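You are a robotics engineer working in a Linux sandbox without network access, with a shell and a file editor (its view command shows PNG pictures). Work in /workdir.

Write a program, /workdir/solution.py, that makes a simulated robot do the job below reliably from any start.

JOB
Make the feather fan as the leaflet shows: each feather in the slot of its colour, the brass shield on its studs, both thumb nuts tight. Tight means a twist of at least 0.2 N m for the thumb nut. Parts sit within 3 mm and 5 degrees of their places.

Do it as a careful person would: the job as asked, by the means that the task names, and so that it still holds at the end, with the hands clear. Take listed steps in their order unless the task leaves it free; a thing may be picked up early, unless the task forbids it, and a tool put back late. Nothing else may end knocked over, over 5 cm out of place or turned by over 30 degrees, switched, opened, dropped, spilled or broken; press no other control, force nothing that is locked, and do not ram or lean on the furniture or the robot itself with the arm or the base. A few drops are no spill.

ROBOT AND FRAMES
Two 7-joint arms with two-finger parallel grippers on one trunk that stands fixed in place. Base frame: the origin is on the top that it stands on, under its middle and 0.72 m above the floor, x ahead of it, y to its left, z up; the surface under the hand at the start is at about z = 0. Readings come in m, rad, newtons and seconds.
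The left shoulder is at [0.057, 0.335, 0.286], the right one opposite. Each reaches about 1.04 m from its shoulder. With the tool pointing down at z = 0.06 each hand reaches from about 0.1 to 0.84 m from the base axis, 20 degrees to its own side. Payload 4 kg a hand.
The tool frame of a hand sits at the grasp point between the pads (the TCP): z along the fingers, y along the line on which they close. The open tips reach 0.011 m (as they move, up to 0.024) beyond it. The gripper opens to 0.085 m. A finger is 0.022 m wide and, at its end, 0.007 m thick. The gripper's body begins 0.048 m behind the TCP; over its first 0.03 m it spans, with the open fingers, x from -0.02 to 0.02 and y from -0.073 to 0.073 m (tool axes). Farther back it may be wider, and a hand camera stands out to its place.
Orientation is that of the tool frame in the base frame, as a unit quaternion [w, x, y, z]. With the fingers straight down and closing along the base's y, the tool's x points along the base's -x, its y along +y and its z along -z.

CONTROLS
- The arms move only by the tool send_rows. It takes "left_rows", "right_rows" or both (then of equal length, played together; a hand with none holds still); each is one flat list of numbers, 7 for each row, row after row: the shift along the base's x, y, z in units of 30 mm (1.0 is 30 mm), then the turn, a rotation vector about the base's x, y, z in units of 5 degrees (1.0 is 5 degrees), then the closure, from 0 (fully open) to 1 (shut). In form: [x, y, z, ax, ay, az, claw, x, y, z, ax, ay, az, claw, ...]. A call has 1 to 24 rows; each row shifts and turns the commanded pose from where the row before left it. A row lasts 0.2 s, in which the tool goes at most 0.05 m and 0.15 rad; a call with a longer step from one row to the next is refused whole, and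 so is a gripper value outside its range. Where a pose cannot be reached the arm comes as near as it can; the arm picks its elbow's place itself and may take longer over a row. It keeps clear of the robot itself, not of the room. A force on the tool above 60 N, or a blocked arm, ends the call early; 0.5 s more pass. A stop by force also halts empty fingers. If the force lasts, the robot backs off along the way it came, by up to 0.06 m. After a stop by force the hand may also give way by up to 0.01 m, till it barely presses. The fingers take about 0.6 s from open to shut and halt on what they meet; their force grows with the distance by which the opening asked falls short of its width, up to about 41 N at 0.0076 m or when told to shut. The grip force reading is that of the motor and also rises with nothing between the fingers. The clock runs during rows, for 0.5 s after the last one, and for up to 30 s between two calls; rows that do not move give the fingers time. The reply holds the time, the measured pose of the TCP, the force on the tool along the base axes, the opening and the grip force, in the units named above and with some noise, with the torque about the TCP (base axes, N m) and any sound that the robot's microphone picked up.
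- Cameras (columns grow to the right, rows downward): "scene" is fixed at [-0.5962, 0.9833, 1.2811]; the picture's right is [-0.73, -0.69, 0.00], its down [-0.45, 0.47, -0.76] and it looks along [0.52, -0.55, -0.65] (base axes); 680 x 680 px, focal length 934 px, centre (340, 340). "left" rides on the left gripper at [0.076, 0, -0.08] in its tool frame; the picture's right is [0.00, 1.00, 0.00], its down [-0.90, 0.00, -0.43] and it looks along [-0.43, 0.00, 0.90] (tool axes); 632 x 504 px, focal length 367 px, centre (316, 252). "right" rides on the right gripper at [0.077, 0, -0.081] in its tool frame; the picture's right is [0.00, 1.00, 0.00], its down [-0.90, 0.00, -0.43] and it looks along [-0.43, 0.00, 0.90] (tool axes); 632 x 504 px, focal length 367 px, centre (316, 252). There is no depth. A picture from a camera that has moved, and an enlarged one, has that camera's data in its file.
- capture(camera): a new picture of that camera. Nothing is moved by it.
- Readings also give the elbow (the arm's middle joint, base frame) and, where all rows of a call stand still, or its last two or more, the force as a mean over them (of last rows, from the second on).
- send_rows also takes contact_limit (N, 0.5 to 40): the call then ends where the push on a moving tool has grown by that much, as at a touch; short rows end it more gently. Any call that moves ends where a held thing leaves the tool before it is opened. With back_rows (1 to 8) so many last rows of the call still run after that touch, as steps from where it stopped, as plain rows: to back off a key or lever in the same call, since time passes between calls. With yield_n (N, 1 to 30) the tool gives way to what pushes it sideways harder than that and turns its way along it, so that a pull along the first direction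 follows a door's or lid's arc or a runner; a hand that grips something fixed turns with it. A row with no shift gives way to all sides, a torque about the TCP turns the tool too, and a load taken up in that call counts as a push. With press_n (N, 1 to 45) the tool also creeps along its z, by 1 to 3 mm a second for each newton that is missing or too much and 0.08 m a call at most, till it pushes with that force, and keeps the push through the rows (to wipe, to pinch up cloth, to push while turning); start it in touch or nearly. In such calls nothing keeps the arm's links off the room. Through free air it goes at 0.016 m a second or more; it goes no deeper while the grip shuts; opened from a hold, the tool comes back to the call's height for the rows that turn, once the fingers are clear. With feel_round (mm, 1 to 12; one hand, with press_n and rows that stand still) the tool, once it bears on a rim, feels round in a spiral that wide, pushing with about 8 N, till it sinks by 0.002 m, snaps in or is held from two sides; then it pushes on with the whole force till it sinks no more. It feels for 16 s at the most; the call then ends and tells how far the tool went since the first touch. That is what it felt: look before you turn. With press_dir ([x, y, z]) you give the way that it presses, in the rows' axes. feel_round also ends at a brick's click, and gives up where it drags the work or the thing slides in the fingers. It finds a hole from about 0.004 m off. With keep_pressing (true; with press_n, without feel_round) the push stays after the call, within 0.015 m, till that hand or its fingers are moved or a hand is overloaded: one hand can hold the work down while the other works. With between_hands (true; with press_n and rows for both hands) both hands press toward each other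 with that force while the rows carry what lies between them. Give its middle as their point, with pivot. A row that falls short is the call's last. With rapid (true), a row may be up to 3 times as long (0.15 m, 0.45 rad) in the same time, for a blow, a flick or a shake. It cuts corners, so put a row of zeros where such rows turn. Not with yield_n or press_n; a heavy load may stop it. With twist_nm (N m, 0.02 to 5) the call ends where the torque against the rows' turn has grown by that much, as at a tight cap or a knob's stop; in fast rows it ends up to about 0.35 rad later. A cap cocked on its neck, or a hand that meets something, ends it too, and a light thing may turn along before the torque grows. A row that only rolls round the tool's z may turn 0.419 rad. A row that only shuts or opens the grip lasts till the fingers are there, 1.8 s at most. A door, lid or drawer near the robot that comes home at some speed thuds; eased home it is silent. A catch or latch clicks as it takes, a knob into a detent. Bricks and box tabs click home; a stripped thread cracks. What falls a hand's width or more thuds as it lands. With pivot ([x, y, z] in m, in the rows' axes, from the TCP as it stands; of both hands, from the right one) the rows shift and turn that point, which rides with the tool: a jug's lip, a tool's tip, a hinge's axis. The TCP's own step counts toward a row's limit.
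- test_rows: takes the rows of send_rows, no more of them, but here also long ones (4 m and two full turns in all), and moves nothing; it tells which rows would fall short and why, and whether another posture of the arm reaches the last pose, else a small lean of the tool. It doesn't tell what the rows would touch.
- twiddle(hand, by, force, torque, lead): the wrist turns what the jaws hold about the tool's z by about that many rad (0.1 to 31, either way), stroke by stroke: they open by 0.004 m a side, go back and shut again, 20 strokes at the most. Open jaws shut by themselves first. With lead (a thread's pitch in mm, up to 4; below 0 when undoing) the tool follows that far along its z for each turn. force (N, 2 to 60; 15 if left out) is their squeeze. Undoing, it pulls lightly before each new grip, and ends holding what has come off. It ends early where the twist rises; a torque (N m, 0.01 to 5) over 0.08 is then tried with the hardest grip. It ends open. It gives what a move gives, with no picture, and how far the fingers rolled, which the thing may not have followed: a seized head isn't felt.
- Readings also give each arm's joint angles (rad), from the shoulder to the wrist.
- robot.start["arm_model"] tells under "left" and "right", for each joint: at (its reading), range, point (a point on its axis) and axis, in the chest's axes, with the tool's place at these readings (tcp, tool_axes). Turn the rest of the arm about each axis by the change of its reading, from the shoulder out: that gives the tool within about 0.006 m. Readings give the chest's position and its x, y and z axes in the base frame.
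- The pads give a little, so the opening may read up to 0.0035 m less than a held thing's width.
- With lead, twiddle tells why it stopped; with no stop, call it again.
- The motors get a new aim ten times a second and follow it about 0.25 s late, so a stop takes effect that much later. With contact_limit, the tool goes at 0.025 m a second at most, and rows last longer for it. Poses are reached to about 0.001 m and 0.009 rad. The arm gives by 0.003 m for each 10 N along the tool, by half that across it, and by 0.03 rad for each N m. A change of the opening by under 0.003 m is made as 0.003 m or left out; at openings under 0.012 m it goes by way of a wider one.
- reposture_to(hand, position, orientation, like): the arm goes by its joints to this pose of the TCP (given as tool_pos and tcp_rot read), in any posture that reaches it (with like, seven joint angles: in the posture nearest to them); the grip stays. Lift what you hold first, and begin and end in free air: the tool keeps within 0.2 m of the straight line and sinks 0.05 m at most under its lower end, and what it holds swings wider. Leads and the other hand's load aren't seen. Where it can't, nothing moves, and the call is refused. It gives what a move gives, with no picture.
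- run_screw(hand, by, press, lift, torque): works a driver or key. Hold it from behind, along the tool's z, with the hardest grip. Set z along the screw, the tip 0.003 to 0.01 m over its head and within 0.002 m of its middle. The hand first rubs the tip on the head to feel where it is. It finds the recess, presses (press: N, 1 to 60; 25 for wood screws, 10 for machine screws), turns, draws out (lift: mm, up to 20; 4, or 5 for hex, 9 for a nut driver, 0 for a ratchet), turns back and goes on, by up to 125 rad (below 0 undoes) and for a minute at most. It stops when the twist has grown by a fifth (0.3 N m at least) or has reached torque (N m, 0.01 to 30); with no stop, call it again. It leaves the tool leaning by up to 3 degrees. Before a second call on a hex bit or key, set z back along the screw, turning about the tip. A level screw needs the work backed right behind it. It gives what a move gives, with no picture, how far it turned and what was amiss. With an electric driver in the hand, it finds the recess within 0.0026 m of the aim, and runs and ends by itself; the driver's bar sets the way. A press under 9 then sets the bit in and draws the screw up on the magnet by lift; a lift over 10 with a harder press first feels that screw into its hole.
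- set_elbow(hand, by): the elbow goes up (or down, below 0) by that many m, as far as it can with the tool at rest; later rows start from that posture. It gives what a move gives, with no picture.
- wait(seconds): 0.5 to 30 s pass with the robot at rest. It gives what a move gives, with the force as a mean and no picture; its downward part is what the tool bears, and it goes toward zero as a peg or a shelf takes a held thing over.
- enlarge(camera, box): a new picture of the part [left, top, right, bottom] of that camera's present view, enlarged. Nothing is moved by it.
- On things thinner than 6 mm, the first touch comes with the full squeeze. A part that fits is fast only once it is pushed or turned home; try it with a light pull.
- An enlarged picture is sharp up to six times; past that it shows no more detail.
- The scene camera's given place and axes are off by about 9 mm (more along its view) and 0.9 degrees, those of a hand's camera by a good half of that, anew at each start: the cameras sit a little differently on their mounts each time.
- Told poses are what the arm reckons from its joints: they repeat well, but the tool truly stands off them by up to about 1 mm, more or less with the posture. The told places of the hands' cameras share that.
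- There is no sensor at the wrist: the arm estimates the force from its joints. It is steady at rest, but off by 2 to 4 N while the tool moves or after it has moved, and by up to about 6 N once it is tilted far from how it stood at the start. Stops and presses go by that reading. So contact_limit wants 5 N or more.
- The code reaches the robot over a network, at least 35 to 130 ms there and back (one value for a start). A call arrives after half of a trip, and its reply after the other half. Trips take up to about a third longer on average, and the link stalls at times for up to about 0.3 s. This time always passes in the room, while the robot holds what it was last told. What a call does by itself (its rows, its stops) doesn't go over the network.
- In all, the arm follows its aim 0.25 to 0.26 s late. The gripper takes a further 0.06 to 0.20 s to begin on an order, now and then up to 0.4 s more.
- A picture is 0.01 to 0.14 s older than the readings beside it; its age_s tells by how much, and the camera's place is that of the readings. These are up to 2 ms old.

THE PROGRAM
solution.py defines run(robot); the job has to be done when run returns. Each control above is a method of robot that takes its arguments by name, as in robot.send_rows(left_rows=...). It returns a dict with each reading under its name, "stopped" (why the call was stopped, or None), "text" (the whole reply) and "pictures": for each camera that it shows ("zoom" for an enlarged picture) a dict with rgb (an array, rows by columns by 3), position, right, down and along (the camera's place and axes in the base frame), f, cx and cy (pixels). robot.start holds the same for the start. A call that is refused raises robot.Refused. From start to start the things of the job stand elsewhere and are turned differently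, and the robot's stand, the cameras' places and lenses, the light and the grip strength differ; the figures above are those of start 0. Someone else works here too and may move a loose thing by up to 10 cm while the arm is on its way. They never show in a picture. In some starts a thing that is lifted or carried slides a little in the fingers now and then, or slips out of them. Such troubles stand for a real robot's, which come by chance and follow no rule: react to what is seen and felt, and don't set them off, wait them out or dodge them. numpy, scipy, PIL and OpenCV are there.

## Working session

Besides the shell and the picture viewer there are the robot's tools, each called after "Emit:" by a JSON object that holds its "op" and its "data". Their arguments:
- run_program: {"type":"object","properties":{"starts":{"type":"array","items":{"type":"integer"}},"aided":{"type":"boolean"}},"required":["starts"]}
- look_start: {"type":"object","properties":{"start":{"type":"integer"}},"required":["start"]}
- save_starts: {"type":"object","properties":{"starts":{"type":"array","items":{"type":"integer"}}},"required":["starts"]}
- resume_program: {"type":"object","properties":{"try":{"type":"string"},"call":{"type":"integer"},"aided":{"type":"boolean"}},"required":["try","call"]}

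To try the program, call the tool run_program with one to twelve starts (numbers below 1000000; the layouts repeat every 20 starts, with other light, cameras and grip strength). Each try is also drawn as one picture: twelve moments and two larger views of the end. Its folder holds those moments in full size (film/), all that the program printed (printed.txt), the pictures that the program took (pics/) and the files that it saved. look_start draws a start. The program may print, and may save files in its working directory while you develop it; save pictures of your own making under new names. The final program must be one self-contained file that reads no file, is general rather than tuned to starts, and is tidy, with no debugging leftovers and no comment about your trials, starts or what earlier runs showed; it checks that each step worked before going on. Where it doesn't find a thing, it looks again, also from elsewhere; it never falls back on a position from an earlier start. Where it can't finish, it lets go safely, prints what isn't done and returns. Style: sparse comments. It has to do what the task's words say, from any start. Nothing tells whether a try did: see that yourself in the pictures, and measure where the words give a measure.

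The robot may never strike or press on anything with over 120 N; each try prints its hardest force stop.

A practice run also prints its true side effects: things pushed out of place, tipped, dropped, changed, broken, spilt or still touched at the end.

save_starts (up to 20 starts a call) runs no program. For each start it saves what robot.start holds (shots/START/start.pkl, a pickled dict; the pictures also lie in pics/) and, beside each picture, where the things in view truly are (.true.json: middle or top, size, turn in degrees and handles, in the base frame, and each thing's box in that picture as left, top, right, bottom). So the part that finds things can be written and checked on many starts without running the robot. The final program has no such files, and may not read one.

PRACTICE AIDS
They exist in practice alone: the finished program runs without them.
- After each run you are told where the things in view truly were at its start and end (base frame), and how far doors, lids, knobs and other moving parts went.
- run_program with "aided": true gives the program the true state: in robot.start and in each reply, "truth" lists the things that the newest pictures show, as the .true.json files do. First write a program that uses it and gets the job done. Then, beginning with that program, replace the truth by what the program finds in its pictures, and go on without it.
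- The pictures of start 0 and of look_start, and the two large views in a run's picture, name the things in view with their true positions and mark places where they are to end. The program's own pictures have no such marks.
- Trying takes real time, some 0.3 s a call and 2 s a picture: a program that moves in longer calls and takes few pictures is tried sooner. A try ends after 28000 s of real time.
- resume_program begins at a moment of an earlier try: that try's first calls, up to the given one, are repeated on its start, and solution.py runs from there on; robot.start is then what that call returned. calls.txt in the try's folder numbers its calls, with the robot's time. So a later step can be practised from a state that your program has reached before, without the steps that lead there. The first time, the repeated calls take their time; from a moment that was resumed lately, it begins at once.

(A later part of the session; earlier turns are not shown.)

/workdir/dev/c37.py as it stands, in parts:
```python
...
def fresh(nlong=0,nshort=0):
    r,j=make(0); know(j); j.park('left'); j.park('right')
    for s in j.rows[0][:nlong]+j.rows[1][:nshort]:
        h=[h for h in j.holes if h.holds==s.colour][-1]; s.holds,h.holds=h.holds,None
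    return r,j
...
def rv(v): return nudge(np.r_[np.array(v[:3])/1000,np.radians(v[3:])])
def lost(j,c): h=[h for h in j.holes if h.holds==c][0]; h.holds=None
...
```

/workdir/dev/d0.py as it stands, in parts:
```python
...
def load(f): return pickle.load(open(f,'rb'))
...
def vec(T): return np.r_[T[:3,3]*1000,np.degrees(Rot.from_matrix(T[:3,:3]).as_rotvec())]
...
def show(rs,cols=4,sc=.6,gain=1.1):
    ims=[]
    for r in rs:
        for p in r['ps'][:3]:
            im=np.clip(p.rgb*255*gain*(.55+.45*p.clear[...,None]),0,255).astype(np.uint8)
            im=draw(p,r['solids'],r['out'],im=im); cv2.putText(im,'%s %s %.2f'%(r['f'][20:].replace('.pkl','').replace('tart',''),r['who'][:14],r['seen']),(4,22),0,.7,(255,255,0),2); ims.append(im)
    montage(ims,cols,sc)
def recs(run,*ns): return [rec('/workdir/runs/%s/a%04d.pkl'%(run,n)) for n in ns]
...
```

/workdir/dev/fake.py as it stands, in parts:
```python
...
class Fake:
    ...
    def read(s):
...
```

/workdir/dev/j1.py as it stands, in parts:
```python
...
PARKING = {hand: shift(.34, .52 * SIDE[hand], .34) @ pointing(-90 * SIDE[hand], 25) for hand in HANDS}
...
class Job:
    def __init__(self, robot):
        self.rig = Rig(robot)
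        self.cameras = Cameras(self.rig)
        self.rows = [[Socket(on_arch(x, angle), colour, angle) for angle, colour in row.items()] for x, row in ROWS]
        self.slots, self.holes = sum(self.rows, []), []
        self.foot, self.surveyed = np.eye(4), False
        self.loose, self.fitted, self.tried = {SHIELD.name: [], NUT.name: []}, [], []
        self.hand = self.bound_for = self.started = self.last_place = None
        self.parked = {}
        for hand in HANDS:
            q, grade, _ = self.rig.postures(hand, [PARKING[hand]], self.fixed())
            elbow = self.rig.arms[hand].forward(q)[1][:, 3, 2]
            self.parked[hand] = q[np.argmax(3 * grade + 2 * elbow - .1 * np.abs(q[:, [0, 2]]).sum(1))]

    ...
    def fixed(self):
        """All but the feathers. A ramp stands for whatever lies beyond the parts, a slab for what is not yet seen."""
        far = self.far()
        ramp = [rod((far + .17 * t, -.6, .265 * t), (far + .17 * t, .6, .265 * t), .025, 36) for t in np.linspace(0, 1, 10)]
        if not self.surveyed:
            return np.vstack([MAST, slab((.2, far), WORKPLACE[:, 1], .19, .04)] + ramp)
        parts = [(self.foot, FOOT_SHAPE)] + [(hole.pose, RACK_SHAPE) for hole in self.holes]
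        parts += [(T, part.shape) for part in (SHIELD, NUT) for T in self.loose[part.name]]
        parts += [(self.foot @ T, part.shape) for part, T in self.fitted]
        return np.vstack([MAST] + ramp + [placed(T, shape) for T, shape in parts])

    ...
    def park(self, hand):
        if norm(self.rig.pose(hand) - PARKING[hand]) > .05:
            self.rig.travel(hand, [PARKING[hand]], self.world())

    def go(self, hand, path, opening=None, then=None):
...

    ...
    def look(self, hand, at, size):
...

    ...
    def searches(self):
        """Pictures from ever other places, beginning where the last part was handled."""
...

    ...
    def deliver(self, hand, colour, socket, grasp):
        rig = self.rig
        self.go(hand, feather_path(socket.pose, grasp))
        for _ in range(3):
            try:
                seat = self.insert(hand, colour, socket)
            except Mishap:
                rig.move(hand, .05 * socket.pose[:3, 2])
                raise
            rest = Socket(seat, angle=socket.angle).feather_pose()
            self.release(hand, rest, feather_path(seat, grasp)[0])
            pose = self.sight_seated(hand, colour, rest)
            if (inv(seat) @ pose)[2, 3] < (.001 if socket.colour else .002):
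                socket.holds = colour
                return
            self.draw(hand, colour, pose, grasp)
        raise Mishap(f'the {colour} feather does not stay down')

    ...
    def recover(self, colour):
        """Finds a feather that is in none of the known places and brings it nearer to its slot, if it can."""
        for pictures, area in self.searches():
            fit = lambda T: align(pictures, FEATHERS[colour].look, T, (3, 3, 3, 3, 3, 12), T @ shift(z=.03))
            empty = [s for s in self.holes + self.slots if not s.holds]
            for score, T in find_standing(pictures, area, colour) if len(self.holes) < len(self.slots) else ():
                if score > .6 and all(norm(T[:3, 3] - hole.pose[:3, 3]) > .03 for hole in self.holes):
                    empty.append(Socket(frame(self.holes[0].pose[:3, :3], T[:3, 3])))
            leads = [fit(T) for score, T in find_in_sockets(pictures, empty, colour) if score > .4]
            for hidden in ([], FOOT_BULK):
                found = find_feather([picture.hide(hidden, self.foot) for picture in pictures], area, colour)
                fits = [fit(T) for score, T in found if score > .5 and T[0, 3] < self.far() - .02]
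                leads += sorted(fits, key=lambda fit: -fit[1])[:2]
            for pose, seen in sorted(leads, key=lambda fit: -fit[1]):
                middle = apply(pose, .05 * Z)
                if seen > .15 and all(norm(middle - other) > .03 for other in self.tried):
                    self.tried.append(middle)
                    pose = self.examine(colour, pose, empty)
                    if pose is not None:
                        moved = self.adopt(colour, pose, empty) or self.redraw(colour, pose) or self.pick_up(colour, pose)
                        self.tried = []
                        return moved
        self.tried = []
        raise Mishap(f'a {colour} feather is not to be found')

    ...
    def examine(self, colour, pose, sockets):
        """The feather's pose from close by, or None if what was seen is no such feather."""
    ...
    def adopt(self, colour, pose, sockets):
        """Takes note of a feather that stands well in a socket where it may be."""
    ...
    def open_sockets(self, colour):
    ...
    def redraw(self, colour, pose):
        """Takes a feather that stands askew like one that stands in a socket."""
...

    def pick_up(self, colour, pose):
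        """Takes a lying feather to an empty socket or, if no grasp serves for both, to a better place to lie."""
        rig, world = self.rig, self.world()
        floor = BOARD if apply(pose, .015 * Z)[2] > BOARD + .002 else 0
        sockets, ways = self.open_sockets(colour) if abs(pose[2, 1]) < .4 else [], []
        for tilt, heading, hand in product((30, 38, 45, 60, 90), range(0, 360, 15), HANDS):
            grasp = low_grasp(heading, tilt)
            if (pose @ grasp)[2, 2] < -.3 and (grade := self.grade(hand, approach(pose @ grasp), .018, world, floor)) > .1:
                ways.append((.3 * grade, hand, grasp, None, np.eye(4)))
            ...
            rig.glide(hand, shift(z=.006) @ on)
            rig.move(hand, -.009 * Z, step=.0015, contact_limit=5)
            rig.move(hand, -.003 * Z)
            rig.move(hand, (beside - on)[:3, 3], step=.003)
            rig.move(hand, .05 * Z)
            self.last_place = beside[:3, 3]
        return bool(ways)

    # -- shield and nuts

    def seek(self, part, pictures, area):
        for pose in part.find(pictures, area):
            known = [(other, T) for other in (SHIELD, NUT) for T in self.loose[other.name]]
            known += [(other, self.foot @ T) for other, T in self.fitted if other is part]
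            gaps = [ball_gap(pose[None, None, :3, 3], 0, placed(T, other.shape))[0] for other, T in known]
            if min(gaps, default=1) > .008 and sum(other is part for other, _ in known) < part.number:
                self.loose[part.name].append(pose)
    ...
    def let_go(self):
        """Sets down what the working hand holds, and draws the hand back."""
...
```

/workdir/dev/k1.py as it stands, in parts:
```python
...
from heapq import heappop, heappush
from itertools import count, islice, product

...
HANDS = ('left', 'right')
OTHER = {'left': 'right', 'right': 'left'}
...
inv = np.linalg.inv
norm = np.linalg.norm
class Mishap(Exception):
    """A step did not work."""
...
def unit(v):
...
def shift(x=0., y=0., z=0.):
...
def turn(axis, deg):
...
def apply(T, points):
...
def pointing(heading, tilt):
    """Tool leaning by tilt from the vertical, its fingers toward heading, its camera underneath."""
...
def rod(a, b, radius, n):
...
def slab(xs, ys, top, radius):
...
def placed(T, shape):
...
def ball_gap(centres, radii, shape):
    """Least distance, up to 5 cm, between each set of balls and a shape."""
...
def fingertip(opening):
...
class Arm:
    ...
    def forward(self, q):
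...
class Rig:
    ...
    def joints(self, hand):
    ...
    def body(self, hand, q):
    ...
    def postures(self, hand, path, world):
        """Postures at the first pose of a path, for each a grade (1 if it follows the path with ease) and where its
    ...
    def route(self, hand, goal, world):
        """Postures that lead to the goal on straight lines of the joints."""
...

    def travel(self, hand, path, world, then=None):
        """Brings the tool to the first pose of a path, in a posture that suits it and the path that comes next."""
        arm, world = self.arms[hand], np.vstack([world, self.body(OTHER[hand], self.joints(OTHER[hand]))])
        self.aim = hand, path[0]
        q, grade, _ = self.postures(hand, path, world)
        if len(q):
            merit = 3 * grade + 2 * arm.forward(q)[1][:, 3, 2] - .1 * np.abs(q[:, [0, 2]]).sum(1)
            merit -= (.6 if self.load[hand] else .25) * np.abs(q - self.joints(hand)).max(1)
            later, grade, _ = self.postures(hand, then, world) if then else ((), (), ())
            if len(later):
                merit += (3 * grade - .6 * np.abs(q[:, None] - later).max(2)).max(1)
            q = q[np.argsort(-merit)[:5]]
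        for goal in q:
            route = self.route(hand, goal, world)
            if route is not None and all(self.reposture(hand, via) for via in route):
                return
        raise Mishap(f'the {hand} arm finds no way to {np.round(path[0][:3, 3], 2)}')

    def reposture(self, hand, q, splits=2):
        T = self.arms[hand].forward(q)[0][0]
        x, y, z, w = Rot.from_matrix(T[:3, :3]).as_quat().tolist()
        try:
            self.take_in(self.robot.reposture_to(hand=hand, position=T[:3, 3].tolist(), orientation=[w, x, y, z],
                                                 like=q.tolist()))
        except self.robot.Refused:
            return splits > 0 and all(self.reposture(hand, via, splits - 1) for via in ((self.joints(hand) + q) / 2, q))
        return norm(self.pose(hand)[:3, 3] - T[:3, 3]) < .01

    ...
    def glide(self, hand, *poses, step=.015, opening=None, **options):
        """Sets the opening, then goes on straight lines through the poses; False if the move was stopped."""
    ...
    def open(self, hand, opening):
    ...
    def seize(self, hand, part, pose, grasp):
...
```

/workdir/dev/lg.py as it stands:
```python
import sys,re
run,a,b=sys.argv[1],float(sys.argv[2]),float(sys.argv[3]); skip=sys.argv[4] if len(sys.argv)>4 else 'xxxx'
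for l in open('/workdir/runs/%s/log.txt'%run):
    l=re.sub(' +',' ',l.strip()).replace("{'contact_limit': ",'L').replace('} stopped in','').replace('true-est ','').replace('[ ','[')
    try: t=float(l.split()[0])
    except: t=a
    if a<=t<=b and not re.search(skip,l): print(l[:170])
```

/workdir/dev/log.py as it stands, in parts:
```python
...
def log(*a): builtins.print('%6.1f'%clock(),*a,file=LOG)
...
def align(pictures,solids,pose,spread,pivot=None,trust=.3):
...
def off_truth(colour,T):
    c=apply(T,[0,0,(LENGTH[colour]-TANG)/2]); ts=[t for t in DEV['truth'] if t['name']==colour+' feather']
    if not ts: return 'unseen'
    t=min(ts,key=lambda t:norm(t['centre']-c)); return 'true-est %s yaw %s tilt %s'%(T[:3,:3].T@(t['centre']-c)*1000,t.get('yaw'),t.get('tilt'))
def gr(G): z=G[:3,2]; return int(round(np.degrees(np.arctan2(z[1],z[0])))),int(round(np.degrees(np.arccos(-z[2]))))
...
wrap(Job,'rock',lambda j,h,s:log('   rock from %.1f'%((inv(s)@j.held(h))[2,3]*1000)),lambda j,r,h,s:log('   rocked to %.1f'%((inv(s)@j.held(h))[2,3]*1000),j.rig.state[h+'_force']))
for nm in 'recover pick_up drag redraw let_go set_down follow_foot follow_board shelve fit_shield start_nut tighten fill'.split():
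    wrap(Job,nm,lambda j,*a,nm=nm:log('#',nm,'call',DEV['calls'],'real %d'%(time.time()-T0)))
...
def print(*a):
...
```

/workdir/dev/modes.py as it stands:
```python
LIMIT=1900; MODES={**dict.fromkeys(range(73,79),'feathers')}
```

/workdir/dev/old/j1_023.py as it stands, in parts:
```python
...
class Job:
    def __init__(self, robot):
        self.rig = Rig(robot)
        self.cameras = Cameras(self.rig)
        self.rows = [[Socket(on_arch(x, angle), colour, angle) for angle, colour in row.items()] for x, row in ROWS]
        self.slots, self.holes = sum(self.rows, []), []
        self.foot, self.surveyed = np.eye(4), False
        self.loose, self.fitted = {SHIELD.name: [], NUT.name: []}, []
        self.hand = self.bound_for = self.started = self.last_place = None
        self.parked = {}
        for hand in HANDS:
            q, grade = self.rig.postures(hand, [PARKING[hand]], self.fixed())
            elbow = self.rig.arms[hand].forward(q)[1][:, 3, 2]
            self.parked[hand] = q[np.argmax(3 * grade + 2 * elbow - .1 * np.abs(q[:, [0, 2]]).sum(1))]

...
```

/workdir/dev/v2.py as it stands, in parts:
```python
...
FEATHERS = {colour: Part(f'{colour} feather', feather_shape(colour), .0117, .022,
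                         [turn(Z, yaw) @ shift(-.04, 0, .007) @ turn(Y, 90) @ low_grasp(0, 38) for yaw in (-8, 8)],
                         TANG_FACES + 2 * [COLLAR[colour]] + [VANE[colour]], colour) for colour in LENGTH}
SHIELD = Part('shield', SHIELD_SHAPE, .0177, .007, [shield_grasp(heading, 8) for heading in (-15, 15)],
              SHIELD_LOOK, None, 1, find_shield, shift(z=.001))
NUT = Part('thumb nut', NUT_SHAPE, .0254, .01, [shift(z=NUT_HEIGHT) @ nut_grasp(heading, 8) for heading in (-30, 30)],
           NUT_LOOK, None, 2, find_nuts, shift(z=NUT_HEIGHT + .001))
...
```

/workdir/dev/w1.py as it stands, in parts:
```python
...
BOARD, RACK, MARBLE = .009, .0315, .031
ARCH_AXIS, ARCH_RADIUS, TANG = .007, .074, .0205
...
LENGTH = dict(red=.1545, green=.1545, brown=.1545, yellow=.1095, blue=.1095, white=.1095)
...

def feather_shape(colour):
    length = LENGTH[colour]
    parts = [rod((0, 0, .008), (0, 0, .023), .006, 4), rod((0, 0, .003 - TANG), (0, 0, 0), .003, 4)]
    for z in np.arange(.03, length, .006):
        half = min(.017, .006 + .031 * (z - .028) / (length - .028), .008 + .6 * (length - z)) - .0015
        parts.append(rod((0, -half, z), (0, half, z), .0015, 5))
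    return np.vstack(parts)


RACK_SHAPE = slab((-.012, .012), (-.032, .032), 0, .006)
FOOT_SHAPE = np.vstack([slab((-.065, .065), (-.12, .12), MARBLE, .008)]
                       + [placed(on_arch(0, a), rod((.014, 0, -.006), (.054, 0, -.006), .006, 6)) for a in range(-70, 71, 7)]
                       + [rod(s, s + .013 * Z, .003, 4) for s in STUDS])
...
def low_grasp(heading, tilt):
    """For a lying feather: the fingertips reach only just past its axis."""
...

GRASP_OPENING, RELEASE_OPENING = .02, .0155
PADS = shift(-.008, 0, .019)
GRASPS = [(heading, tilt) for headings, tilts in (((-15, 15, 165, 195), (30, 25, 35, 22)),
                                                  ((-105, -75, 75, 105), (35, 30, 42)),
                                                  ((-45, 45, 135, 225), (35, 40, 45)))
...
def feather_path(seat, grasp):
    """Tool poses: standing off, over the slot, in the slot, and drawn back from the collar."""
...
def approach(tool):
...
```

```bash
cd /workdir/dev; for n in 73 74 77 78; do echo == $n; grep -E "@@|MISHAP|ODD|# (drag|set_down|shelve|follow_board)|examined" ../runs/025_start$n/log.txt | sed -E 's/  */ /g; s/array//g; s/call.*//; s/true-est//; s/ feather//g; s/, \(.feather board.*//; s/examined \(\(\[[^]]*\]\),/ex/; s/FORCED DROP at (\[[^ ]* [^ ]* [^ ]*).*/\1/; s/MISHAP go the (.*) slipped in the (.*) hand/slip \1 \2/' | cut -c1-110; done
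```

```text
== 73
 222.8 @@ [389.2 72.3 160.1
 225.9 slip brown left [0.0, 0.0851]
 240.1 ODD [('brown', [0.421, 0.002, 0.014], -36.0, 92)
 289.3 ex ' [-0.4 0.2 0.6] yaw -36.0 tilt 92')
 322.1 # set_down 
 374.0 ex ' [-0.1 0.7 0.7] yaw -90.0 tilt 92')
 480.7 @@ [413.1 410.8 114.4
 484.2 slip brown left [0.0, 0.0851]
 497.9 ODD [('brown', [0.41, 0.317, 0.024], -90.0, 82)
 543.8 ex ' [-0.6 0.2 1. ] yaw -90.0 tilt 82')
 543.8 # drag 
 626.8 ex ' [-0.6 0.2 0.7] yaw -168.0 tilt 92')
 745.6 @@ [383.3 123.5 158.
 748.6 slip brown left [0.0, 0.0851]
 763.1 ODD [('brown', [0.423, 0.18, 0.014], 33.0, 92)
 813.2 ex ' [-0.1 0.1 0.2] yaw 33.0 tilt 92')
 840.5 # set_down 
 906.4 ex ' [0. 1.2 1.2] yaw 91.0 tilt 92')
1024.0 @@ [390.3 367.3 106.4
1027.1 slip green left [0.0025, 0.0851]
1027.1 # set_down 
1072.9 ODD [('green', [0.302, -0.143, 0.014], 53.0, 92)
1105.6 ex ' [0.5 1.5 0.1] yaw 53.0 tilt 92')
1271.5 @@ [ 414.4 -151.
1274.6 slip yellow left [0.0, 0.0851]
1290.8 ODD [('yellow', [0.342, -0.157, 0.014], 111.0, 93)
1322.5 ex ' [0.4 0.8 0.9] yaw 111.0 tilt 93')
1357.2 # set_down 
1412.0 ex ' [1. 0.5 0.1] yaw 58.0 tilt 93')
1648.4 @@ [307.1 22.8 149.5
1651.5 slip yellow left [0.0, 0.0207]
1676.1 ODD [('yellow', [0.287, -0.025, 0.036], 17.0, 108)
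1734.3 ex ' [-1. 1. 1.8] yaw 17.0 tilt 108')
1778.2 MISHAP sight_socket the slot is not where it was [0.0851, 0.0116]
1780.8 # shelve 
1780.8 # set_down 
1820.8 ODD [('yellow', [0.386, -0.154, 0.014], -90.0, 93)
1852.4 ex ' [0.6 0.7 0.5] yaw -90.0 tilt 93')
== 74
 369.9 @@ [354.3 276.6 222.5
 373.6 slip yellow left [0.0, 0.0851]
 385.5 ODD [('yellow', [0.4, 0.279, 0.031], -81.0, 109)
 451.2 ex ' [-1. -0. 0.5] yaw -81.0 tilt 109')
 490.6 # set_down 
 568.7 ex ' [ 0.3 0.8 -0.8] yaw 91.0 tilt 93')
 981.7 @@ [ 338.8 -298.2
 984.9 slip yellow right [0.0205, 0.0]
 997.4 ODD [('yellow', [0.341, -0.228, 0.014], -3.0, 93)
1036.9 ex ' [ 0.8 -1.5 0.2] yaw -3.0 tilt 93')
1061.6 # set_down 
1124.6 ex ' [ 0. 0.4 -0.3] yaw 89.0 tilt 93')
1273.5 @@ [ 344.4 -221.2
1276.7 slip yellow left [0.0, 0.0851]
1304.7 ODD [('yellow', [0.434, -0.221, 0.014], 64.0, 93)
1341.1 ex ' [-0.7 0.3 2.1] yaw 64.0 tilt 93')
1373.5 # set_down 
1446.0 ex ' [0.5 0.8 0.1] yaw -89.0 tilt 93')
1532.8 @@ [369.8 224.6 275.7
1536.0 slip yellow left [0.0, 0.0851]
1548.2 ODD [('yellow', [0.354, 0.293, 0.02], -12.0, 84)
1604.9 ex ' [ 0.6 1. -0.1] yaw -12.0 tilt 84')
1604.9 # drag 
1723.4 ex ' [ 0.1 0.1 -0.1] yaw -12.0 tilt 84')
1723.4 # drag 
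1843.8 ex ' [ 0.7 0.8 -0.2] yaw -12.0 tilt 84')
1843.8 # drag 
== 77
 208.1 @@ [417.2 220. 131.2
 211.2 slip brown left [0.0, 0.0853]
 225.1 ODD [('brown', [0.394, 0.128, 0.014], -1.0, 92)
 276.1 ex ' [-0.6 -0.3 1.3] yaw -1.0 tilt 92')
 307.9 # set_down 
 367.8 ex ' [-0.2 -0. -0.5] yaw -89.0 tilt 92')
 553.4 @@ [344.6 272.4 105.2
 556.5 slip red left [0.0025, 0.0853]
 556.5 # set_down 
 603.4 ODD [('red', [0.347, -0.17, 0.014], 54.0, 92)
 636.7 ex ' [ 0.3 -0.2 -0. ] yaw 54.0 tilt 92')
 853.7 @@ [409.2 -11.1 195.9
 856.9 slip blue left [0.0, 0.0205]
 870.4 ODD [('blue', [0.364, -0.086, 0.014], -28.0, 93)
 904.8 ex ' [0.7 0.7 0.1] yaw -28.0 tilt 93')
1141.8 @@ [303. 65.3 173.3
1145.4 slip white left [0.0, 0.0205]
1162.9 ODD [('white', [0.311, 0.135, 0.044], -24.0, 82)
1203.5 examined None
1243.3 examined None
1264.4 examined None
1300.5 examined None
1374.9 examined None
1455.6 examined None
1509.6 examined None
1509.6 MISHAP recover a white is not to be found [0.0848, 0.0848]
1531.0 ODD [('white', [0.311, 0.135, 0.044], -24.0, 82)
1562.8 examined None
1599.5 examined None
1641.2 examined None
1711.5 examined None
1770.6 examined None
1770.6 MISHAP recover a white is not to be found [0.0848, 0.0848]
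1793.8 ODD [('white', [0.311, 0.135, 0.044], -24.0, 82)
1833.4 examined None
1859.2 examined None
== 78
 192.6 ex ' [-0.3 -1.3 -0.1] yaw -90.0 tilt 0')
 653.7 @@ [ 406.6 -286.1
 657.0 slip white right [0.0207, 0.0]
 669.6 ODD [('white', [0.442, -0.222, 0.014], -1.0, 93)
 712.6 ex ' [ 1.2 0.9 -1.4] yaw -1.0 tilt 93')
 876.4 @@ [308.1 301.1 106.3
 880.0 slip white left [0.0, 0.0197]
 896.0 ODD [('white', [0.333, 0.369, 0.014], 166.0, 93)
 952.0 ex ' [ 2.1 -0.9 0.2] yaw 166.0 tilt 93')
 952.0 # drag 
1018.4 ex ' [ 1.6 -0.6 0.2] yaw 166.0 tilt 93')
1018.4 # drag 
1087.2 ex ' [ 2. -0.9 -0.1] yaw 166.0 tilt 93')
1087.2 # drag 
1155.4 ex ' [ 1.9 -0.5 -0.3] yaw 166.0 tilt 93')
1155.4 # drag 
1224.6 ex ' [-2.9 0.7 -2. ] yaw 165.0 tilt 93')
1224.6 # drag 
1248.8 MISHAP fill a white lies out of reach [0.0, 0.0853]
1275.2 ODD [('white', [0.334, 0.369, 0.014], 165.0, 93)
1330.6 ex ' [ 2.2 -0.3 -0.5] yaw 165.0 tilt 93')
1330.6 # drag 
1398.6 ex ' [-2.7 0.6 -1.9] yaw 164.0 tilt 93')
1398.6 # drag 
1467.8 ex ' [ 1.4 -0.1 0.6] yaw 162.0 tilt 93')
1490.6 MISHAP seize the left hand missed the white 
1512.7 ODD [('white', [0.335, 0.369, 0.014], 163.0, 93)
1578.0 examined None
1656.0 examined None
1691.7 examined None
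1752.5 examined None
1776.2 examined None
1776.2 MISHAP recover a white is not to be found [0.0853, 0.0853]
1797.7 ODD [('white', [0.335, 0.369, 0.014], 163.0, 93)
1837.5 examined None
1864.4 examined None
1887.4 examined None
```

```bash
cd /workdir/dev; python lg.py 025_start76 607 690 "search|align|route" | head; python lg.py 025_start78 952 1000 "search|align|route" | head; python lg.py 025_start75 1393 1420 "search|align|route" | head;  python lg.py 025_start74 1604 1660 "search|align|route" | head; awk '$0~/send_rows/' ../runs/025_start76/calls.txt | head -3 | cut -c1-200; grep -n "drag" ../runs/025_start76/log.txt | head -2; grep "examine<" ../runs/025_start7[45678]/log.txt | grep align | awk '{print $1,$2,$4,$6}' | sed 's/..\/runs\/025_start//; s/\/log.txt//' | awk 'NR%3==0' | tr '\n' ';'
```

```text
607.8 examined (array([285.3, -182.1, 17.7, 62.2, -75.7, 54.2]), '[-1.3 -0.5 1. ] yaw -15.0 tilt 93')
607.8 adopt False
607.8 # redraw call 248 real 1198
607.8 # pick_up call 248 real 1198
607.8 # drag call 248 real 1199
645.1 # recover call 257 real 1245
952.0 examined (array([322.4, 325.8, 18.8, -63.8, 75.7, 56.6]), '[2.1 -0.9 0.2] yaw 166.0 tilt 93')
952.0 adopt False
952.0 # redraw call 412 real 1581
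952.0 # pick_up call 412 real 1581
952.0 # drag call 412 real 1581
977.6 # recover call 419 real 1610
1393.2 examined (array([360.6, 258.8, 17.3, -82.9, 61. , 77.2]), '[0.7 -0.8 0.3] yaw -165.0 tilt 92')
1393.2 adopt False
1393.2 # redraw call 431 real 2220
1393.2 # pick_up call 431 real 2220
1393.2 # drag call 431 real 2220
1419.2 # recover call 439 real 2252
1604.9 examined (array([349.5, 249. , 16.5, -77.9, 34.5, 28.9]), '[0.6 1. -0.1] yaw -12.0 tilt 84')
1604.9 adopt False
1604.9 # redraw call 651 real 2623
1604.9 # pick_up call 651 real 2623
1604.9 # drag call 651 real 2623
1655.6 # recover call 661 real 2688
3 14.1 s send_rows
11 42.6 s send_rows
39 139.5 s send_rows
244: 607.8 # drag call 248 real 1199
264: 692.1 # drag call 271 real 1327
74:1036.9 align examine<recover [;74:1446.0 align examine<recover [;74:1843.8 align examine<recover [349.5;75: 564.4 95 0.56;75: 951.7 133 0.51;75:1284.2 align examine<recover [365.8;75:1541.6 align examine<recover [359.9;75:1802.8 align examine<recover [360.1;76: 607.8 110 0.44;76: 853.5 133 0.44;76:1171.9 align examine<recover [;76:1460.8 align examine<recover [;76:1848.1 align examine<recover [;77: 636.7 115 0.57;77:1243.3 align examine<recover [;77:1374.9 align examine<recover [;77:1562.8 align examine<recover [;77:1711.5 align examine<recover [;77:1859.2 align examine<recover [;78: 952.0 184 0.43;78:1155.4 align examine<recover [322.3;78:1398.6 align examine<recover [322.3;78:1656.0 align examine<recover [;78:1776.2 align examine<recover [348.6;78:1887.4 align examine<recover [311.6;
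```

```bash
cd /workdir/dev; cat > c54.py <<'E'
exec(open('d0.py').read())
import re
def ex_at(run,t):
    for l in open('/workdir/runs/%s/log.txt'%run):
        m=re.match(r' *([\d.]+) +align (\d+) examine',l)
        if m and abs(float(m[1])-t)<.2: return recs(run,int(m[2]))[0]
if __name__=='__main__':
    rs=[ex_at(*a) for a in (('025_start74',1604.9),('025_start75',730.0),('025_start75',1541.6),('025_start76',607.8),('025_start76',1071.6),('025_start78',952.0),('025_start77',1203.5),('025_start77',1243.3),('025_start77',1264.4))]
    for r in rs: print(r['f'][-22:],'%.2f'%r['seen'],vec(r['out']).round(1).tolist()); r['ps']=r['ps'][:1]
    show(rs,3,.7,1.2)
E
python c54.py
```

```text
/025_start74/a0239.pkl 0.48 [349.5, 249.0, 16.5, -42.8, -96.6, -111.6]
/025_start75/a0113.pkl 0.54 [366.6, 259.5, 15.4, -76.2, 63.5, 102.7]
/025_start75/a0193.pkl 0.53 [359.9, 258.2, 16.9, -81.1, 62.4, 75.6]
/025_start76/a0110.pkl 0.44 [285.3, -182.1, 17.7, 81.2, 66.7, -81.0]
/025_start76/a0153.pkl 0.46 [379.0, -225.6, 16.2, 99.0, 29.8, -125.7]
/025_start78/a0184.pkl 0.43 [322.4, 325.8, 18.8, -80.1, -67.5, -78.4]
/025_start77/a0211.pkl 0.25 [353.3, 201.7, 33.1, 90.7, -41.5, -96.3]
/025_start77/a0212.pkl 0.33 [309.9, 109.1, 45.4, -12.6, -33.7, -158.1]
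/025_start77/a0213.pkl 0.28 [249.6, 37.3, 30.1, 103.2, -61.5, 48.1]
```

View /workdir/pics/m.png

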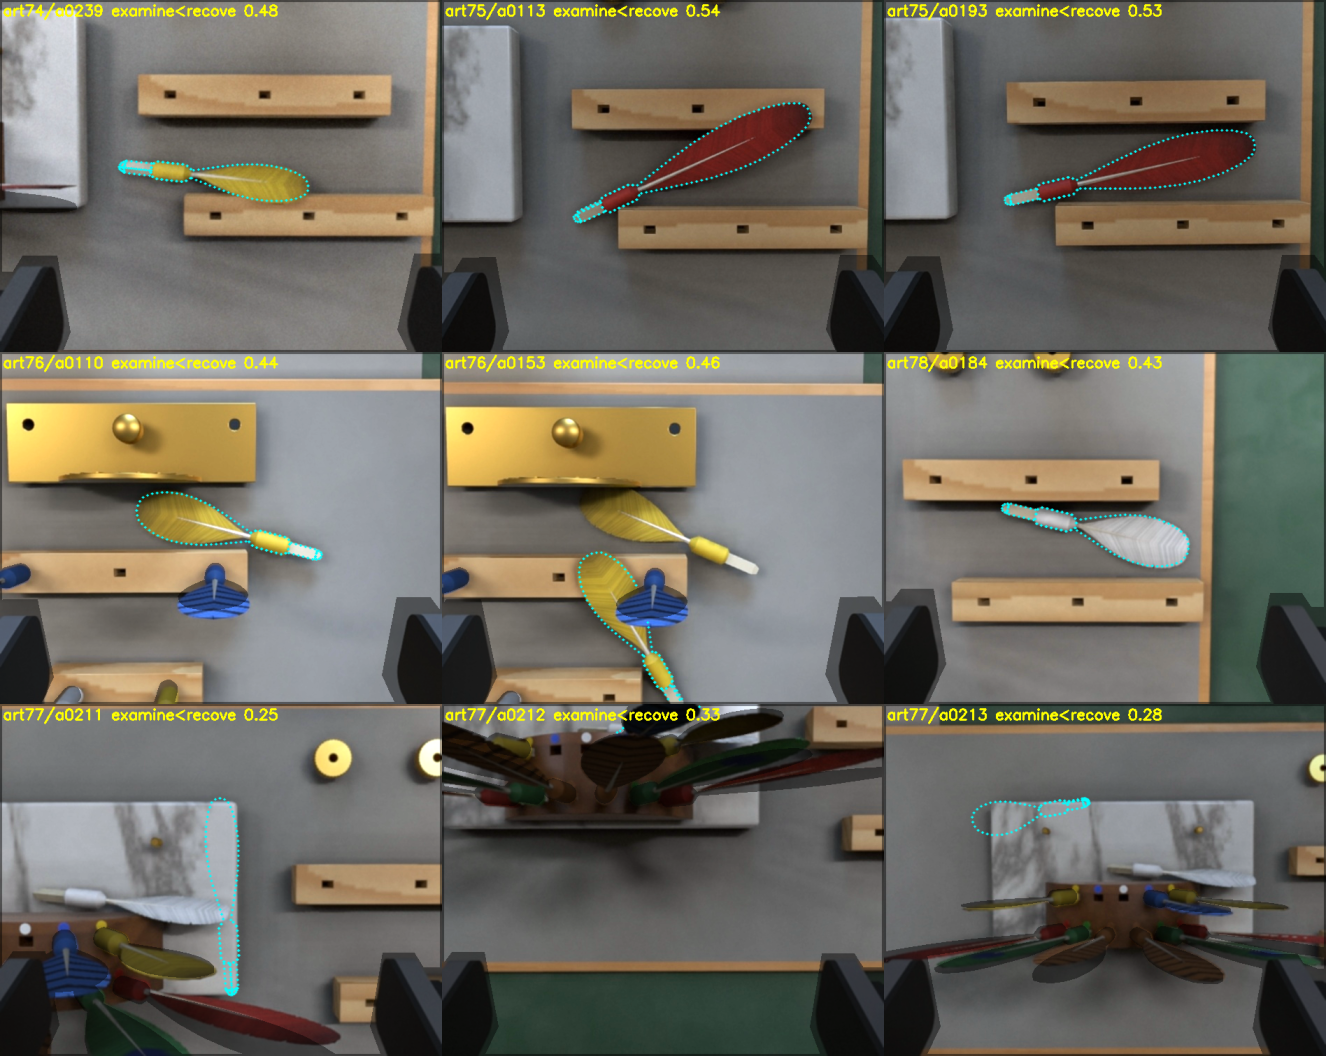

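```bash
cd /workdir/dev; python lg.py 025_start78 1467 1660 "route|recover 0|recover<|stop" | cut -c1-150; echo; python lg.py 025_start73 1734 1782 | cut -c1-150; echo; python lg.py 025_start75 448 500 "search|align" | cut -c1-150
```

```text
1467.8 search find_feather<examine white [('1.17', 325, 328, 20), ('0.93', 328, 338, 14), ('0.83', 336, 389, 19), ('0.82', 339, 389, 23)]
1467.8 search find_in_sockets<examine white [('0.20', 300, 330, 42)]
1467.8 examined (array([322.4, 326.2, 18.3, -65.7, 71.8, 46.4]), '[1.4 -0.1 0.6] yaw 162.0 tilt 93')
1467.8 adopt False
1467.8 # redraw call 565 real 2244
1467.8 # pick_up call 565 real 2244
1490.6 MISHAP seize the left hand missed the white feather
1490.6 the left hand missed the white feather
1490.6 # let_go call 572 real 2267
1495.0 # follow_foot call 574 real 2272
1512.7 search find_foot<sight_dots green [('0.63', 311, 86, -1)]
1512.7 align 273 sight_dots<follow_foot 0.54 [-0.3 0.4 -0.4 0.1 -0.2 0.2]
1512.7 ODD [('white feather', [0.335, 0.369, 0.014], 163.0, 93), ('feather board', [0.33, 0.0, 0.016], -90.0, 0)]
1512.7 # fill call 581 real 2290
1512.7 # recover call 581 real 2290
1537.2 search find_in_sockets<recover white [('0.19', 327, 75, 78)]
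1537.2 search find_feather<recover white [('1.16', 323, 331, 21), ('0.90', 349, 203, 35), ('0.86', 332, 203, 32), ('0.84', 284, 199, 25), ('0.84', 281
1537.2 search find_feather<recover white [('1.16', 323, 331, 21), ('0.91', 325, 336, 20), ('0.82', 339, 392, 13), ('0.79', 337, 395, 35), ('0.75', 467
1578.0 search find_feather<examine white [('0.98', 347, 201, 28), ('0.92', 278, 201, 31), ('0.91', 329, 201, 31), ('0.87', 249, 168, 33), ('0.82', 353
1578.0 search find_in_sockets<examine white [('0.38', 323, 89, 89)]
1578.0 examined None
1633.3 search find_in_sockets<recover white [('0.24', 321, 86, 75)]
1633.3 search find_feather<recover white [('1.04', 509, -175, 11), ('1.04', 503, -287, 10), ('1.02', 504, -131, 17), ('1.00', 517, -173, -4), ('1.00',
1633.3 search find_feather<recover white [('1.04', 509, -175, 11), ('1.04', 503, -287, 10), ('1.02', 506, -131, 14), ('1.00', 517, -173, -4), ('1.00',
1656.0 search find_feather<examine white [('0.98', 504, -272, 18), ('0.96', 502, -255, 28), ('0.95', 505, -246, 20), ('0.95', 503, -138, 26), ('0.94',
1656.0 search find_in_sockets<examine white [('0.05', 378, -270, 27)]
1656.0 examined None

1734.3 search find_feather<examine yellow [('1.10', 275, 10, 50), ('0.78', 275, 16, 45), ('0.77', 282, 3, 22), ('0.72', 283, 1, 24)]
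1734.3 search find_in_sockets<examine yellow [('0.17', 325, 84, 92)]
1734.3 align 259 examine<recover 0.39 [273.6 17.2 49.7 96.7 -68.5 72.5]
1734.3 examined (array([273.6, 17.2, 49.7, 96.7, -68.5, 72.5]), '[-1. 1. 1.8] yaw 17.0 tilt 108')
1734.3 adopt False
1734.3 # redraw call 667 real 2672
1734.3 # pick_up call 667 real 2672
1750.7 align 260 pick_up<recover 0.38 [0. -0.4 0.4 -0.4 -0.2 0.6]
1756.8 seized right (15, 45) 0.0116 25.7
1759.1 route right 2 0.37 m 2.0 rad x 0.21-0.28 z<0.19 q6 -0.1 1.2
1770.5 align 261 sight_tang<insert 0.46 [-1.3 0.6 -1.8 -2.8 1.2 -2. ]
1770.5 align 262 sight_tang<insert 0.49 [0.2 -0. -0.3 -0.6 -0.3 -0.5]
1772.8 align 263 sight_tang<insert 0.39 [0.1 -0.4 0.3 -1. -0. -0.9]
1772.8 align 264 sight_tang<insert 0.45 [-0.1 -0. 0.1 -0.2 0.2 -0.1]
1772.8 search find_hole<sight_socket shade [('0.13', 303, 258, 32)]
1772.8 align 265 sight_socket<insert 0.28 [-0.2 -0. -0.3 0. 0. -0. ]
1772.8 held [0.6 -1.1 0.1] yaw 94.0 tilt 1 o 0.0116
1774.2 stop L10 row 10 F [0.4, 0.8, 1.4] o 0.0116
1778.2 align 266 sight_tang<insert 0.40 [-0. -0.5 0.2 0. 0.8 -0.9]
1778.2 align 267 sight_tang<insert 0.41 [-0. -0. 0. -0.2 0.2 -0.2]
1778.2 search find_hole<sight_socket shade [('0.06', 297, 268, 32)]
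1778.2 align 268 sight_socket<insert 0.15 [-0.2 0. -0.3 0. 0. -0. ]
1778.2 MISHAP sight_socket the slot is not where it was [0.0851, 0.0116]
1780.8 the slot is not where it was
1780.8 # let_go call 687 real 2741
1780.8 # shelve call 687 real 2741
1780.8 # set_down call 687 real 2741
1780.8 route right 3 0.72 m 2.4 rad x 0.24-0.44 z<0.31 q6 1.2 0.2

448.7 examined (array([308.8, 403.7, 43.5, 109.4, 48.5, -88. ]), '[2.1 0.6 -0.2] yaw 139.0 tilt 102')
448.7 adopt False
448.7 # redraw call 186 real 837
448.7 # pick_up call 186 real 837
491.6 seized right (0, 30) 0.0119 40.8
494.0 MISHAP go the right arm finds no way to [0.3 0.3 0.1] [0.0851, 0.0119]
494.0 the right arm finds no way to [0.3 0.3 0.1]
494.0 # let_go call 195 real 881
494.0 # shelve call 195 real 881
494.0 MISHAP go the right arm finds no way to [0.3 0.3 0.1] [0.0851, 0.0119]
494.0 the right arm finds no way to [0.3 0.3 0.1]
494.0 # let_go call 195 real 882
494.0 # set_down call 195 real 882
494.0 route right 3 0.80 m 2.0 rad x 0.24-0.36 z<0.26 q6 -0.9 -1.2
```

```bash
cd /workdir/dev; python - <<'E'
s=open('w1.py').read()
s=s.replace("RACK_SHAPE = slab((-.012, .012), (-.032, .032), 0, .006)","RACK_SHAPE = slab((-.012, .012), (-.02, .02), 0, .006)")
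s=s.replace('''def feather_shape(colour):
    length = LENGTH[colour]
    parts = [rod((0, 0, .008), (0, 0, .023), .006, 4), rod((0, 0, .003 - TANG), (0, 0, 0), .003, 4)]
''','''STEM = np.vstack([rod((0, 0, .008), (0, 0, .023), .006, 4), rod((0, 0, .003 - TANG), (0, 0, 0), .003, 4)])


def feather_shape(colour):
    length, parts = LENGTH[colour], [STEM]
''')
s=s.replace('''GRASP_OPENING, RELEASE_OPENING = .02, .0155
''','''GRASP_OPENING, RELEASE_OPENING = .02, .0155
# where a lying feather can be pinched: how far from the collar's middle, how thick it is there, at which tilts
PINCHES = ((0, .0117, (30, 38, 45, 60, 90)), (-.01, .0117, (45, 60, 90)), (.009, .0117, (90,)), (-.028, .0062, (60, 90)))
''')
open('w1.py','w').write(s)

s=open('k1.py').read()
s=s.replace("from itertools import count, islice, product","from itertools import combinations_with_replacement, count, islice, product")
old=s[s.index("    def travel(self"):s.index("    def reposture(")]
new='''    def take_up(self, hand, goals, world):
        """Brings the arm into the first of the postures to which it finds a way."""
        world = np.vstack([world, self.body(OTHER[hand], self.joints(OTHER[hand]))])
        routes = (self.route(hand, goal, world) for goal in goals)
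        return any(route is not None and all(self.reposture(hand, via) for via in route) for route in routes)

    def travel(self, hand, path, world, then=None):
        """Brings the tool to the first pose of a path, in a posture that suits it and the path that comes next."""
        around = np.vstack([world, self.body(OTHER[hand], self.joints(OTHER[hand]))])
        self.aim = hand, path[0]
        q, grade, _ = self.postures(hand, path, around)
        if len(q):
            merit = 3 * grade + 2 * self.arms[hand].forward(q)[1][:, 3, 2] - .1 * np.abs(q[:, [0, 2]]).sum(1)
            merit -= (.6 if self.load[hand] else .25) * np.abs(q - self.joints(hand)).max(1)
            later, grade, _ = self.postures(hand, then, around) if then else ((), (), ())
            if len(later):
                merit += (3 * grade - .6 * np.abs(q[:, None] - later).max(2)).max(1)
            q = q[np.argsort(-merit)[:5]]
        if not self.take_up(hand, q, world):
            raise Mishap(f'the {hand} arm finds no way to {np.round(path[0][:3, 3], 2)}')

'''
s=s.replace(old,new.replace('around','beside'))
open('k1.py','w').write(s)

s=open('j1.py').read()
s=s.replace("""        parts = [(self.foot, FOOT_SHAPE)] + [(hole.pose, RACK_SHAPE) for hole in self.holes]
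""","""        pairs = combinations_with_replacement([hole.pose for hole in self.holes], 2)
        parts = [(self.foot, FOOT_SHAPE)] + [((a + b) / 2, RACK_SHAPE) for a, b in pairs if norm(a - b) < .073]
""")
s=s.replace("""        if norm(self.rig.pose(hand) - PARKING[hand]) > .05:
            self.rig.travel(hand, [PARKING[hand]], self.world())
""","""        rig = self.rig
        if norm(rig.pose(hand) - PARKING[hand]) > .05 and not rig.take_up(hand, [self.parked[hand]], self.world()):
            rig.travel(hand, [PARKING[hand]], self.world())
""")
s=s.replace("self.loose, self.fitted, self.tried = {SHIELD.name: [], NUT.name: []}, [], []","self.loose, self.fitted = {SHIELD.name: [], NUT.name: []}, []")
s=s.replace('''if it can."""
        for pictures, area in self.searches():''','''if it can."""
        tried = []
        for pictures, area in self.searches():''')
old=s[s.index("                if seen > .15 and all(norm(middle - other)"):s.index("        raise Mishap(f'a {colour} feather is not to be found')")]
s=s.replace(old,"""                if seen > .15 and all(norm(middle - other) > .03 for other in tried):
                    tried.append(middle)
                    if (pose := self.examine(colour, pose, empty)) is not None:
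                        return self.adopt(colour, pose, empty) or self.redraw(colour, pose) or self.pick_up(colour, pose)
""")
old=s[s.index("    def pick_up(self"):s.index("    # -- shield and nuts")]
new='''    def pinches(self, pose, sockets, world, floor):
        """Ways to take a lying feather, with their merits; only one held by the middle of its collar can go in a socket."""
        for along, width, tilts in PINCHES:
            ways = []
            for tilt, heading, hand in product(tilts, range(0, 360, 15), HANDS):
                grasp = shift(z=along) @ low_grasp(heading, tilt)
                grade = (pose @ grasp)[2, 2] < -.3 and self.grade(hand, approach(pose @ grasp), width + .006, world, floor)
                if grade > .1:
                    ways.append((.3 * grade, hand, grasp, width, None, np.eye(4)))
                    for socket, flip in product(sockets if tilt <= 45 and not along else (), (np.eye(4), turn(Z, 180))):
                        both = min(grade, self.grade(hand, feather_path(socket.pose, flip @ grasp), RELEASE_OPENING, world))
                        if both > .1:
                            ways.append((both + .3 * grade - .2 * bool(socket.colour), hand, grasp, width, socket, flip))
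                        if both == grade:
                            break
            yield from ways
            if any(way[0] > .18 for way in ways):
                return

    def pick_up(self, colour, pose):
        """Takes a lying feather to an empty socket or, if no grasp serves for both, to a better place to lie."""
        rig, world = self.rig, self.world()
        floor = BOARD if apply(pose, .015 * Z)[2] > BOARD + .002 else 0
        ways = list(self.pinches(pose, self.open_sockets(colour) if abs(pose[2, 1]) < .4 else [], world, floor))
        if not ways:
            return self.push(pose, world, floor)
        _, hand, grasp, width, socket, flip = max(ways, key=lambda way: way[0] + .05 * rig.random.random())
        self.go(hand, approach(pose @ grasp), GRASP_OPENING)
        picture = self.look(hand, apply(pose, .02 * Z), .12)
        pose, _ = align([picture], FEATHERS[colour].look, pose, (1.5, 1.5, 1.5, 1, 1, 2), pose @ shift(z=.03))
        off, near, home = approach(pose @ grasp)
        rig.glide(hand, near, step=.01, opening=width + .0075)
        if not rig.glide(hand, home, step=.002, contact_limit=5):
            rig.move(hand, .001 * Z)
        rig.seize(hand, FEATHERS[colour]._replace(width=width), pose @ inv(flip), flip @ grasp)
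        rig.move(hand, .07 * Z)
        if socket:
            self.deliver(hand, colour, socket, flip @ grasp)
        else:
            rig.load[hand].shelved = True
            self.let_go()
        return True

    def push(self, pose, world, floor):
        """Slides a feather's collar into the open with the shut fingertips, if they can come down behind it."""
        rig, stem, ways = self.rig, placed(pose, STEM), []
        room = lambda part, move: ball_gap([part[:, :3] + move + .01 * Z], part[:, 3], world)[0]
        for heading, length, aside in product(range(0, 360, 15), (.02, .035, .05, .07), (-.007, 0, .007)):
            plough = shift(*apply(pose, .015 * Z)) @ turn(Z, heading) @ shift(y=aside)
            move = length * plough[:3, 0]
            gain = min(.022, room(stem[:4], move)) - room(stem[:4], 0)
            if gain > .003 and min(room(stem, t * move) for t in (.25, .5, .75, 1)) > min(0, room(stem, 0)) - .002:
                x, y, _, radius = placed(inv(plough), stem).T
                start = plough @ shift((x - radius)[np.abs(y) < .011 + radius].min() - .009, 0, -.002)
                # A push toward the tang is the steadier one: the vane trails behind.
                merit = gain - .1 * length - .3 * abs(aside) - .004 * pose[:3, 2] @ unit(move) + .004 * rig.random.random()
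                ways.append((merit, start, move + .003 * unit(move)))
        for (_, start, move), side, hand in product(sorted(ways, key=lambda way: -way[0]), (-90, 90), HANDS):
            low = start @ pointing(side, 0) @ shift(z=-fingertip(0))
            path = [shift(z=.07) @ low, low, shift(*move / 2) @ low, shift(*move) @ low]
            if self.grade(hand, path, 0, world, floor) > .5:
                self.go(hand, path, 0)
                rig.glide(hand, shift(z=.01) @ low, step=.008, contact_limit=8)
                rig.glide(hand, shift(z=-.007) @ low, step=.0012, contact_limit=6)
                rig.move(hand, .001 * Z)
                rig.move(hand, move, step=.004, contact_limit=9)
                rig.move(hand, .06 * Z)
                self.last_place = path[-1][:3, 3]
                return True
        return False

'''
s=s.replace(old,new)
open('j1.py','w').write(s)
s=open('log.py').read()
s=s.replace("recover pick_up drag redraw","recover pick_up push redraw")
open('log.py','w').write(s)
E
./build.sh log.py start.py modes.py e24.py
cat > c55.py <<'E'
exec(open('/workdir/dev/c37.py').read().split("which=")[0])
def show_way(j,c,T):
    world=j.world(); t=time.time(); ways=list(j.pinches(T,[],world,BOARD))
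    if ways:
        w=max(ways,key=lambda w:w[0]); return 'pinch n=%d g%.2f w%.4f %s %.0fs'%(len(ways),w[0]/.3,w[3],w[1],time.time()-t)
    got=[]; go=j.go; gl=j.rig.glide; j.go=lambda h,p,*a:got.append((h,p)); j.rig.glide=lambda *a,**k:True
    ok=j.push(T,world,BOARD); j.go=go; j.rig.glide=gl
    if not ok: return 'STUCK %.0fs'%(time.time()-t)
    h,p=got[0]; mv=(p[-1]-p[1])[:3,3]; T2=shift(*mv-.003*unit(mv))@T
    return 'push %s %s off-axis %.0f then %s %.0fs'%(h,mv[:2]*1000,np.degrees(np.arccos(-T[:3,2]@unit(mv))),len(list(j.pinches(T2,[],world,BOARD))),time.time()-t)
if sys.argv[1]=='rec':
    for nl,ns,c,v in ((6,4,'yellow',[349.5,249.0,16.5,-42.8,-96.6,-111.6]),(5,0,'red',[366.6,259.5,15.4,-76.2,63.5,102.7]),(5,0,'red',[359.9,258.2,16.9,-81.1,62.4,75.6]),(6,0,'yellow',[285.3,-182.1,17.7,81.2,66.7,-81.0]),(6,0,'yellow',[379.0,-225.6,16.2,99.0,29.8,-125.7]),(6,4,'white',[322.4,325.8,18.8,-80.1,-67.5,-78.4]),(6,1,'blue',[354.2,374.1,16.5,-77.7,30.3,27.5]),(0,0,'red',[341.7,336.1,15.4,64.1,66.5,-87.2]),(5,0,'red',[341.7,336.1,15.4,64.1,66.5,-87.2]),(0,0,'red',[308.9,403.7,43.,109.4,48.4,-87.9])):
        r,j=fresh(nl,ns)
        if any(h.holds==c for h in j.holes): lost(j,c)
        print(nl,ns,c,v[:3],show_way(j,c,rv(v)),flush=True)
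else:
    rng=np.random.default_rng(1); r,j=fresh(6,5); world=j.world(); n=0
    while n<40:
        T=shift(rng.uniform(.24,.44),rng.choice([-1,1])*rng.uniform(.18,.42),.0155)@turn(Z,rng.uniform(0,360))@turn(Y,93); sh=placed(T,FEATHERS['blue'].shape)
        if ball_gap([sh[:,:3]*[1,1,0]+.0255*Z],sh[:,3],world)[0]<0 or np.abs(sh[:,1]).max()>.45 or ball_gap([sh[:8,:3]+.01*Z],sh[:8,3],world)[0]>.014: continue
        n+=1; print((T[:2,3]*1000).round(),round(np.degrees(np.arctan2(T[1,2],T[0,2]))),show_way(j,'blue',T),flush=True)
E
(timeout 560 python c55.py rec > /tmp/a0.txt 2>&1 & timeout 560 python c55.py mc > /tmp/a1.txt 2>&1; wait); cat /tmp/a0.txt; echo; grep -c "pinch" /tmp/a1.txt; grep -v "pinch" /tmp/a1.txt | cut -c1-200
```

```text
1842 /workdir/solution.py
Traceback (most recent call last):
  File "/workdir/dev/c55.py", line 15, in <module>
    print(nl,ns,c,v[:3],show_way(j,c,rv(v)),flush=True)
    ~~~~~^^^^^^^^^^^^^^^^^^^^^^^^^^^^^^^^^^^^^^^^^^^^^^
TypeError: print() got an unexpected keyword argument 'flush'

0
Traceback (most recent call last):
  File "/workdir/dev/c55.py", line 21, in <module>
    n+=1; print((T[:2,3]*1000).round(),round(np.degrees(np.arctan2(T[1,2],T[0,2]))),show_way(j,'blue',T),flush=True)
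          ~~~~~^^^^^^^^^^^^^^^^^^^^^^^^^^^^^^^^^^^^^^^^^^^^^^^^^^^^^^^^^^^^^^^^^^^^^^^^^^^^^^^^^^^^^^^^^^^^^^^^^^^^^
TypeError: print() got an unexpected keyword argument 'flush'
```

```bash
cd /workdir/dev; sed -i 's/,flush=True//' c55.py; (timeout 560 python -u c55.py rec > /tmp/a0.txt 2>&1 & timeout 560 python -u c55.py mc > /tmp/a1.txt 2>&1; wait); cat /tmp/a0.txt; echo; grep -c "pinch" /tmp/a1.txt; grep -v "pinch" /tmp/a1.txt | cut -c1-200
```

```text
6 4 yellow [349.5, 249.0, 16.5] pinch n=2 g0.63 w0.0117 left 0s
5 0 red [366.6, 259.5, 15.4] pinch n=1 g0.73 w0.0062 left 0s
5 0 red [359.9, 258.2, 16.9] pinch n=2 g0.81 w0.0062 left 0s
6 0 yellow [285.3, -182.1, 17.7] pinch n=3 g1.00 w0.0062 left 0s
6 0 yellow [379.0, -225.6, 16.2] STUCK 2s
6 4 white [322.4, 325.8, 18.8] push left [ 13.7 -51.2] off-axis 28 then 6 1s
6 1 blue [354.2, 374.1, 16.5] push left [-13.7 -51.2] off-axis 13 then 8 1s
0 0 red [341.7, 336.1, 15.4] STUCK 1s
5 0 red [341.7, 336.1, 15.4] pinch n=9 g1.00 w0.0117 right 0s
0 0 red [308.9, 403.7, 43.0] pinch n=5 g0.78 w0.0062 left 1s

32
[378. 266.] -20 STUCK 2s
[317. 237.] 13 STUCK 1s
[ 314. -207.] 157 push left [53.  0.] off-axis 23 then 6 1s
[360. 275.] -36 STUCK 2s
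[303. 230.] 176 push right [22.2 -6. ] off-axis 11 then 0 2s
[344. 216.] 10 STUCK 3s
[ 266. -281.] 107 push left [  0. -38.] off-axis 18 then 0 1s
[275. 271.] 99 push right [-13.7 -51.2] off-axis 25 then 1 1s
```

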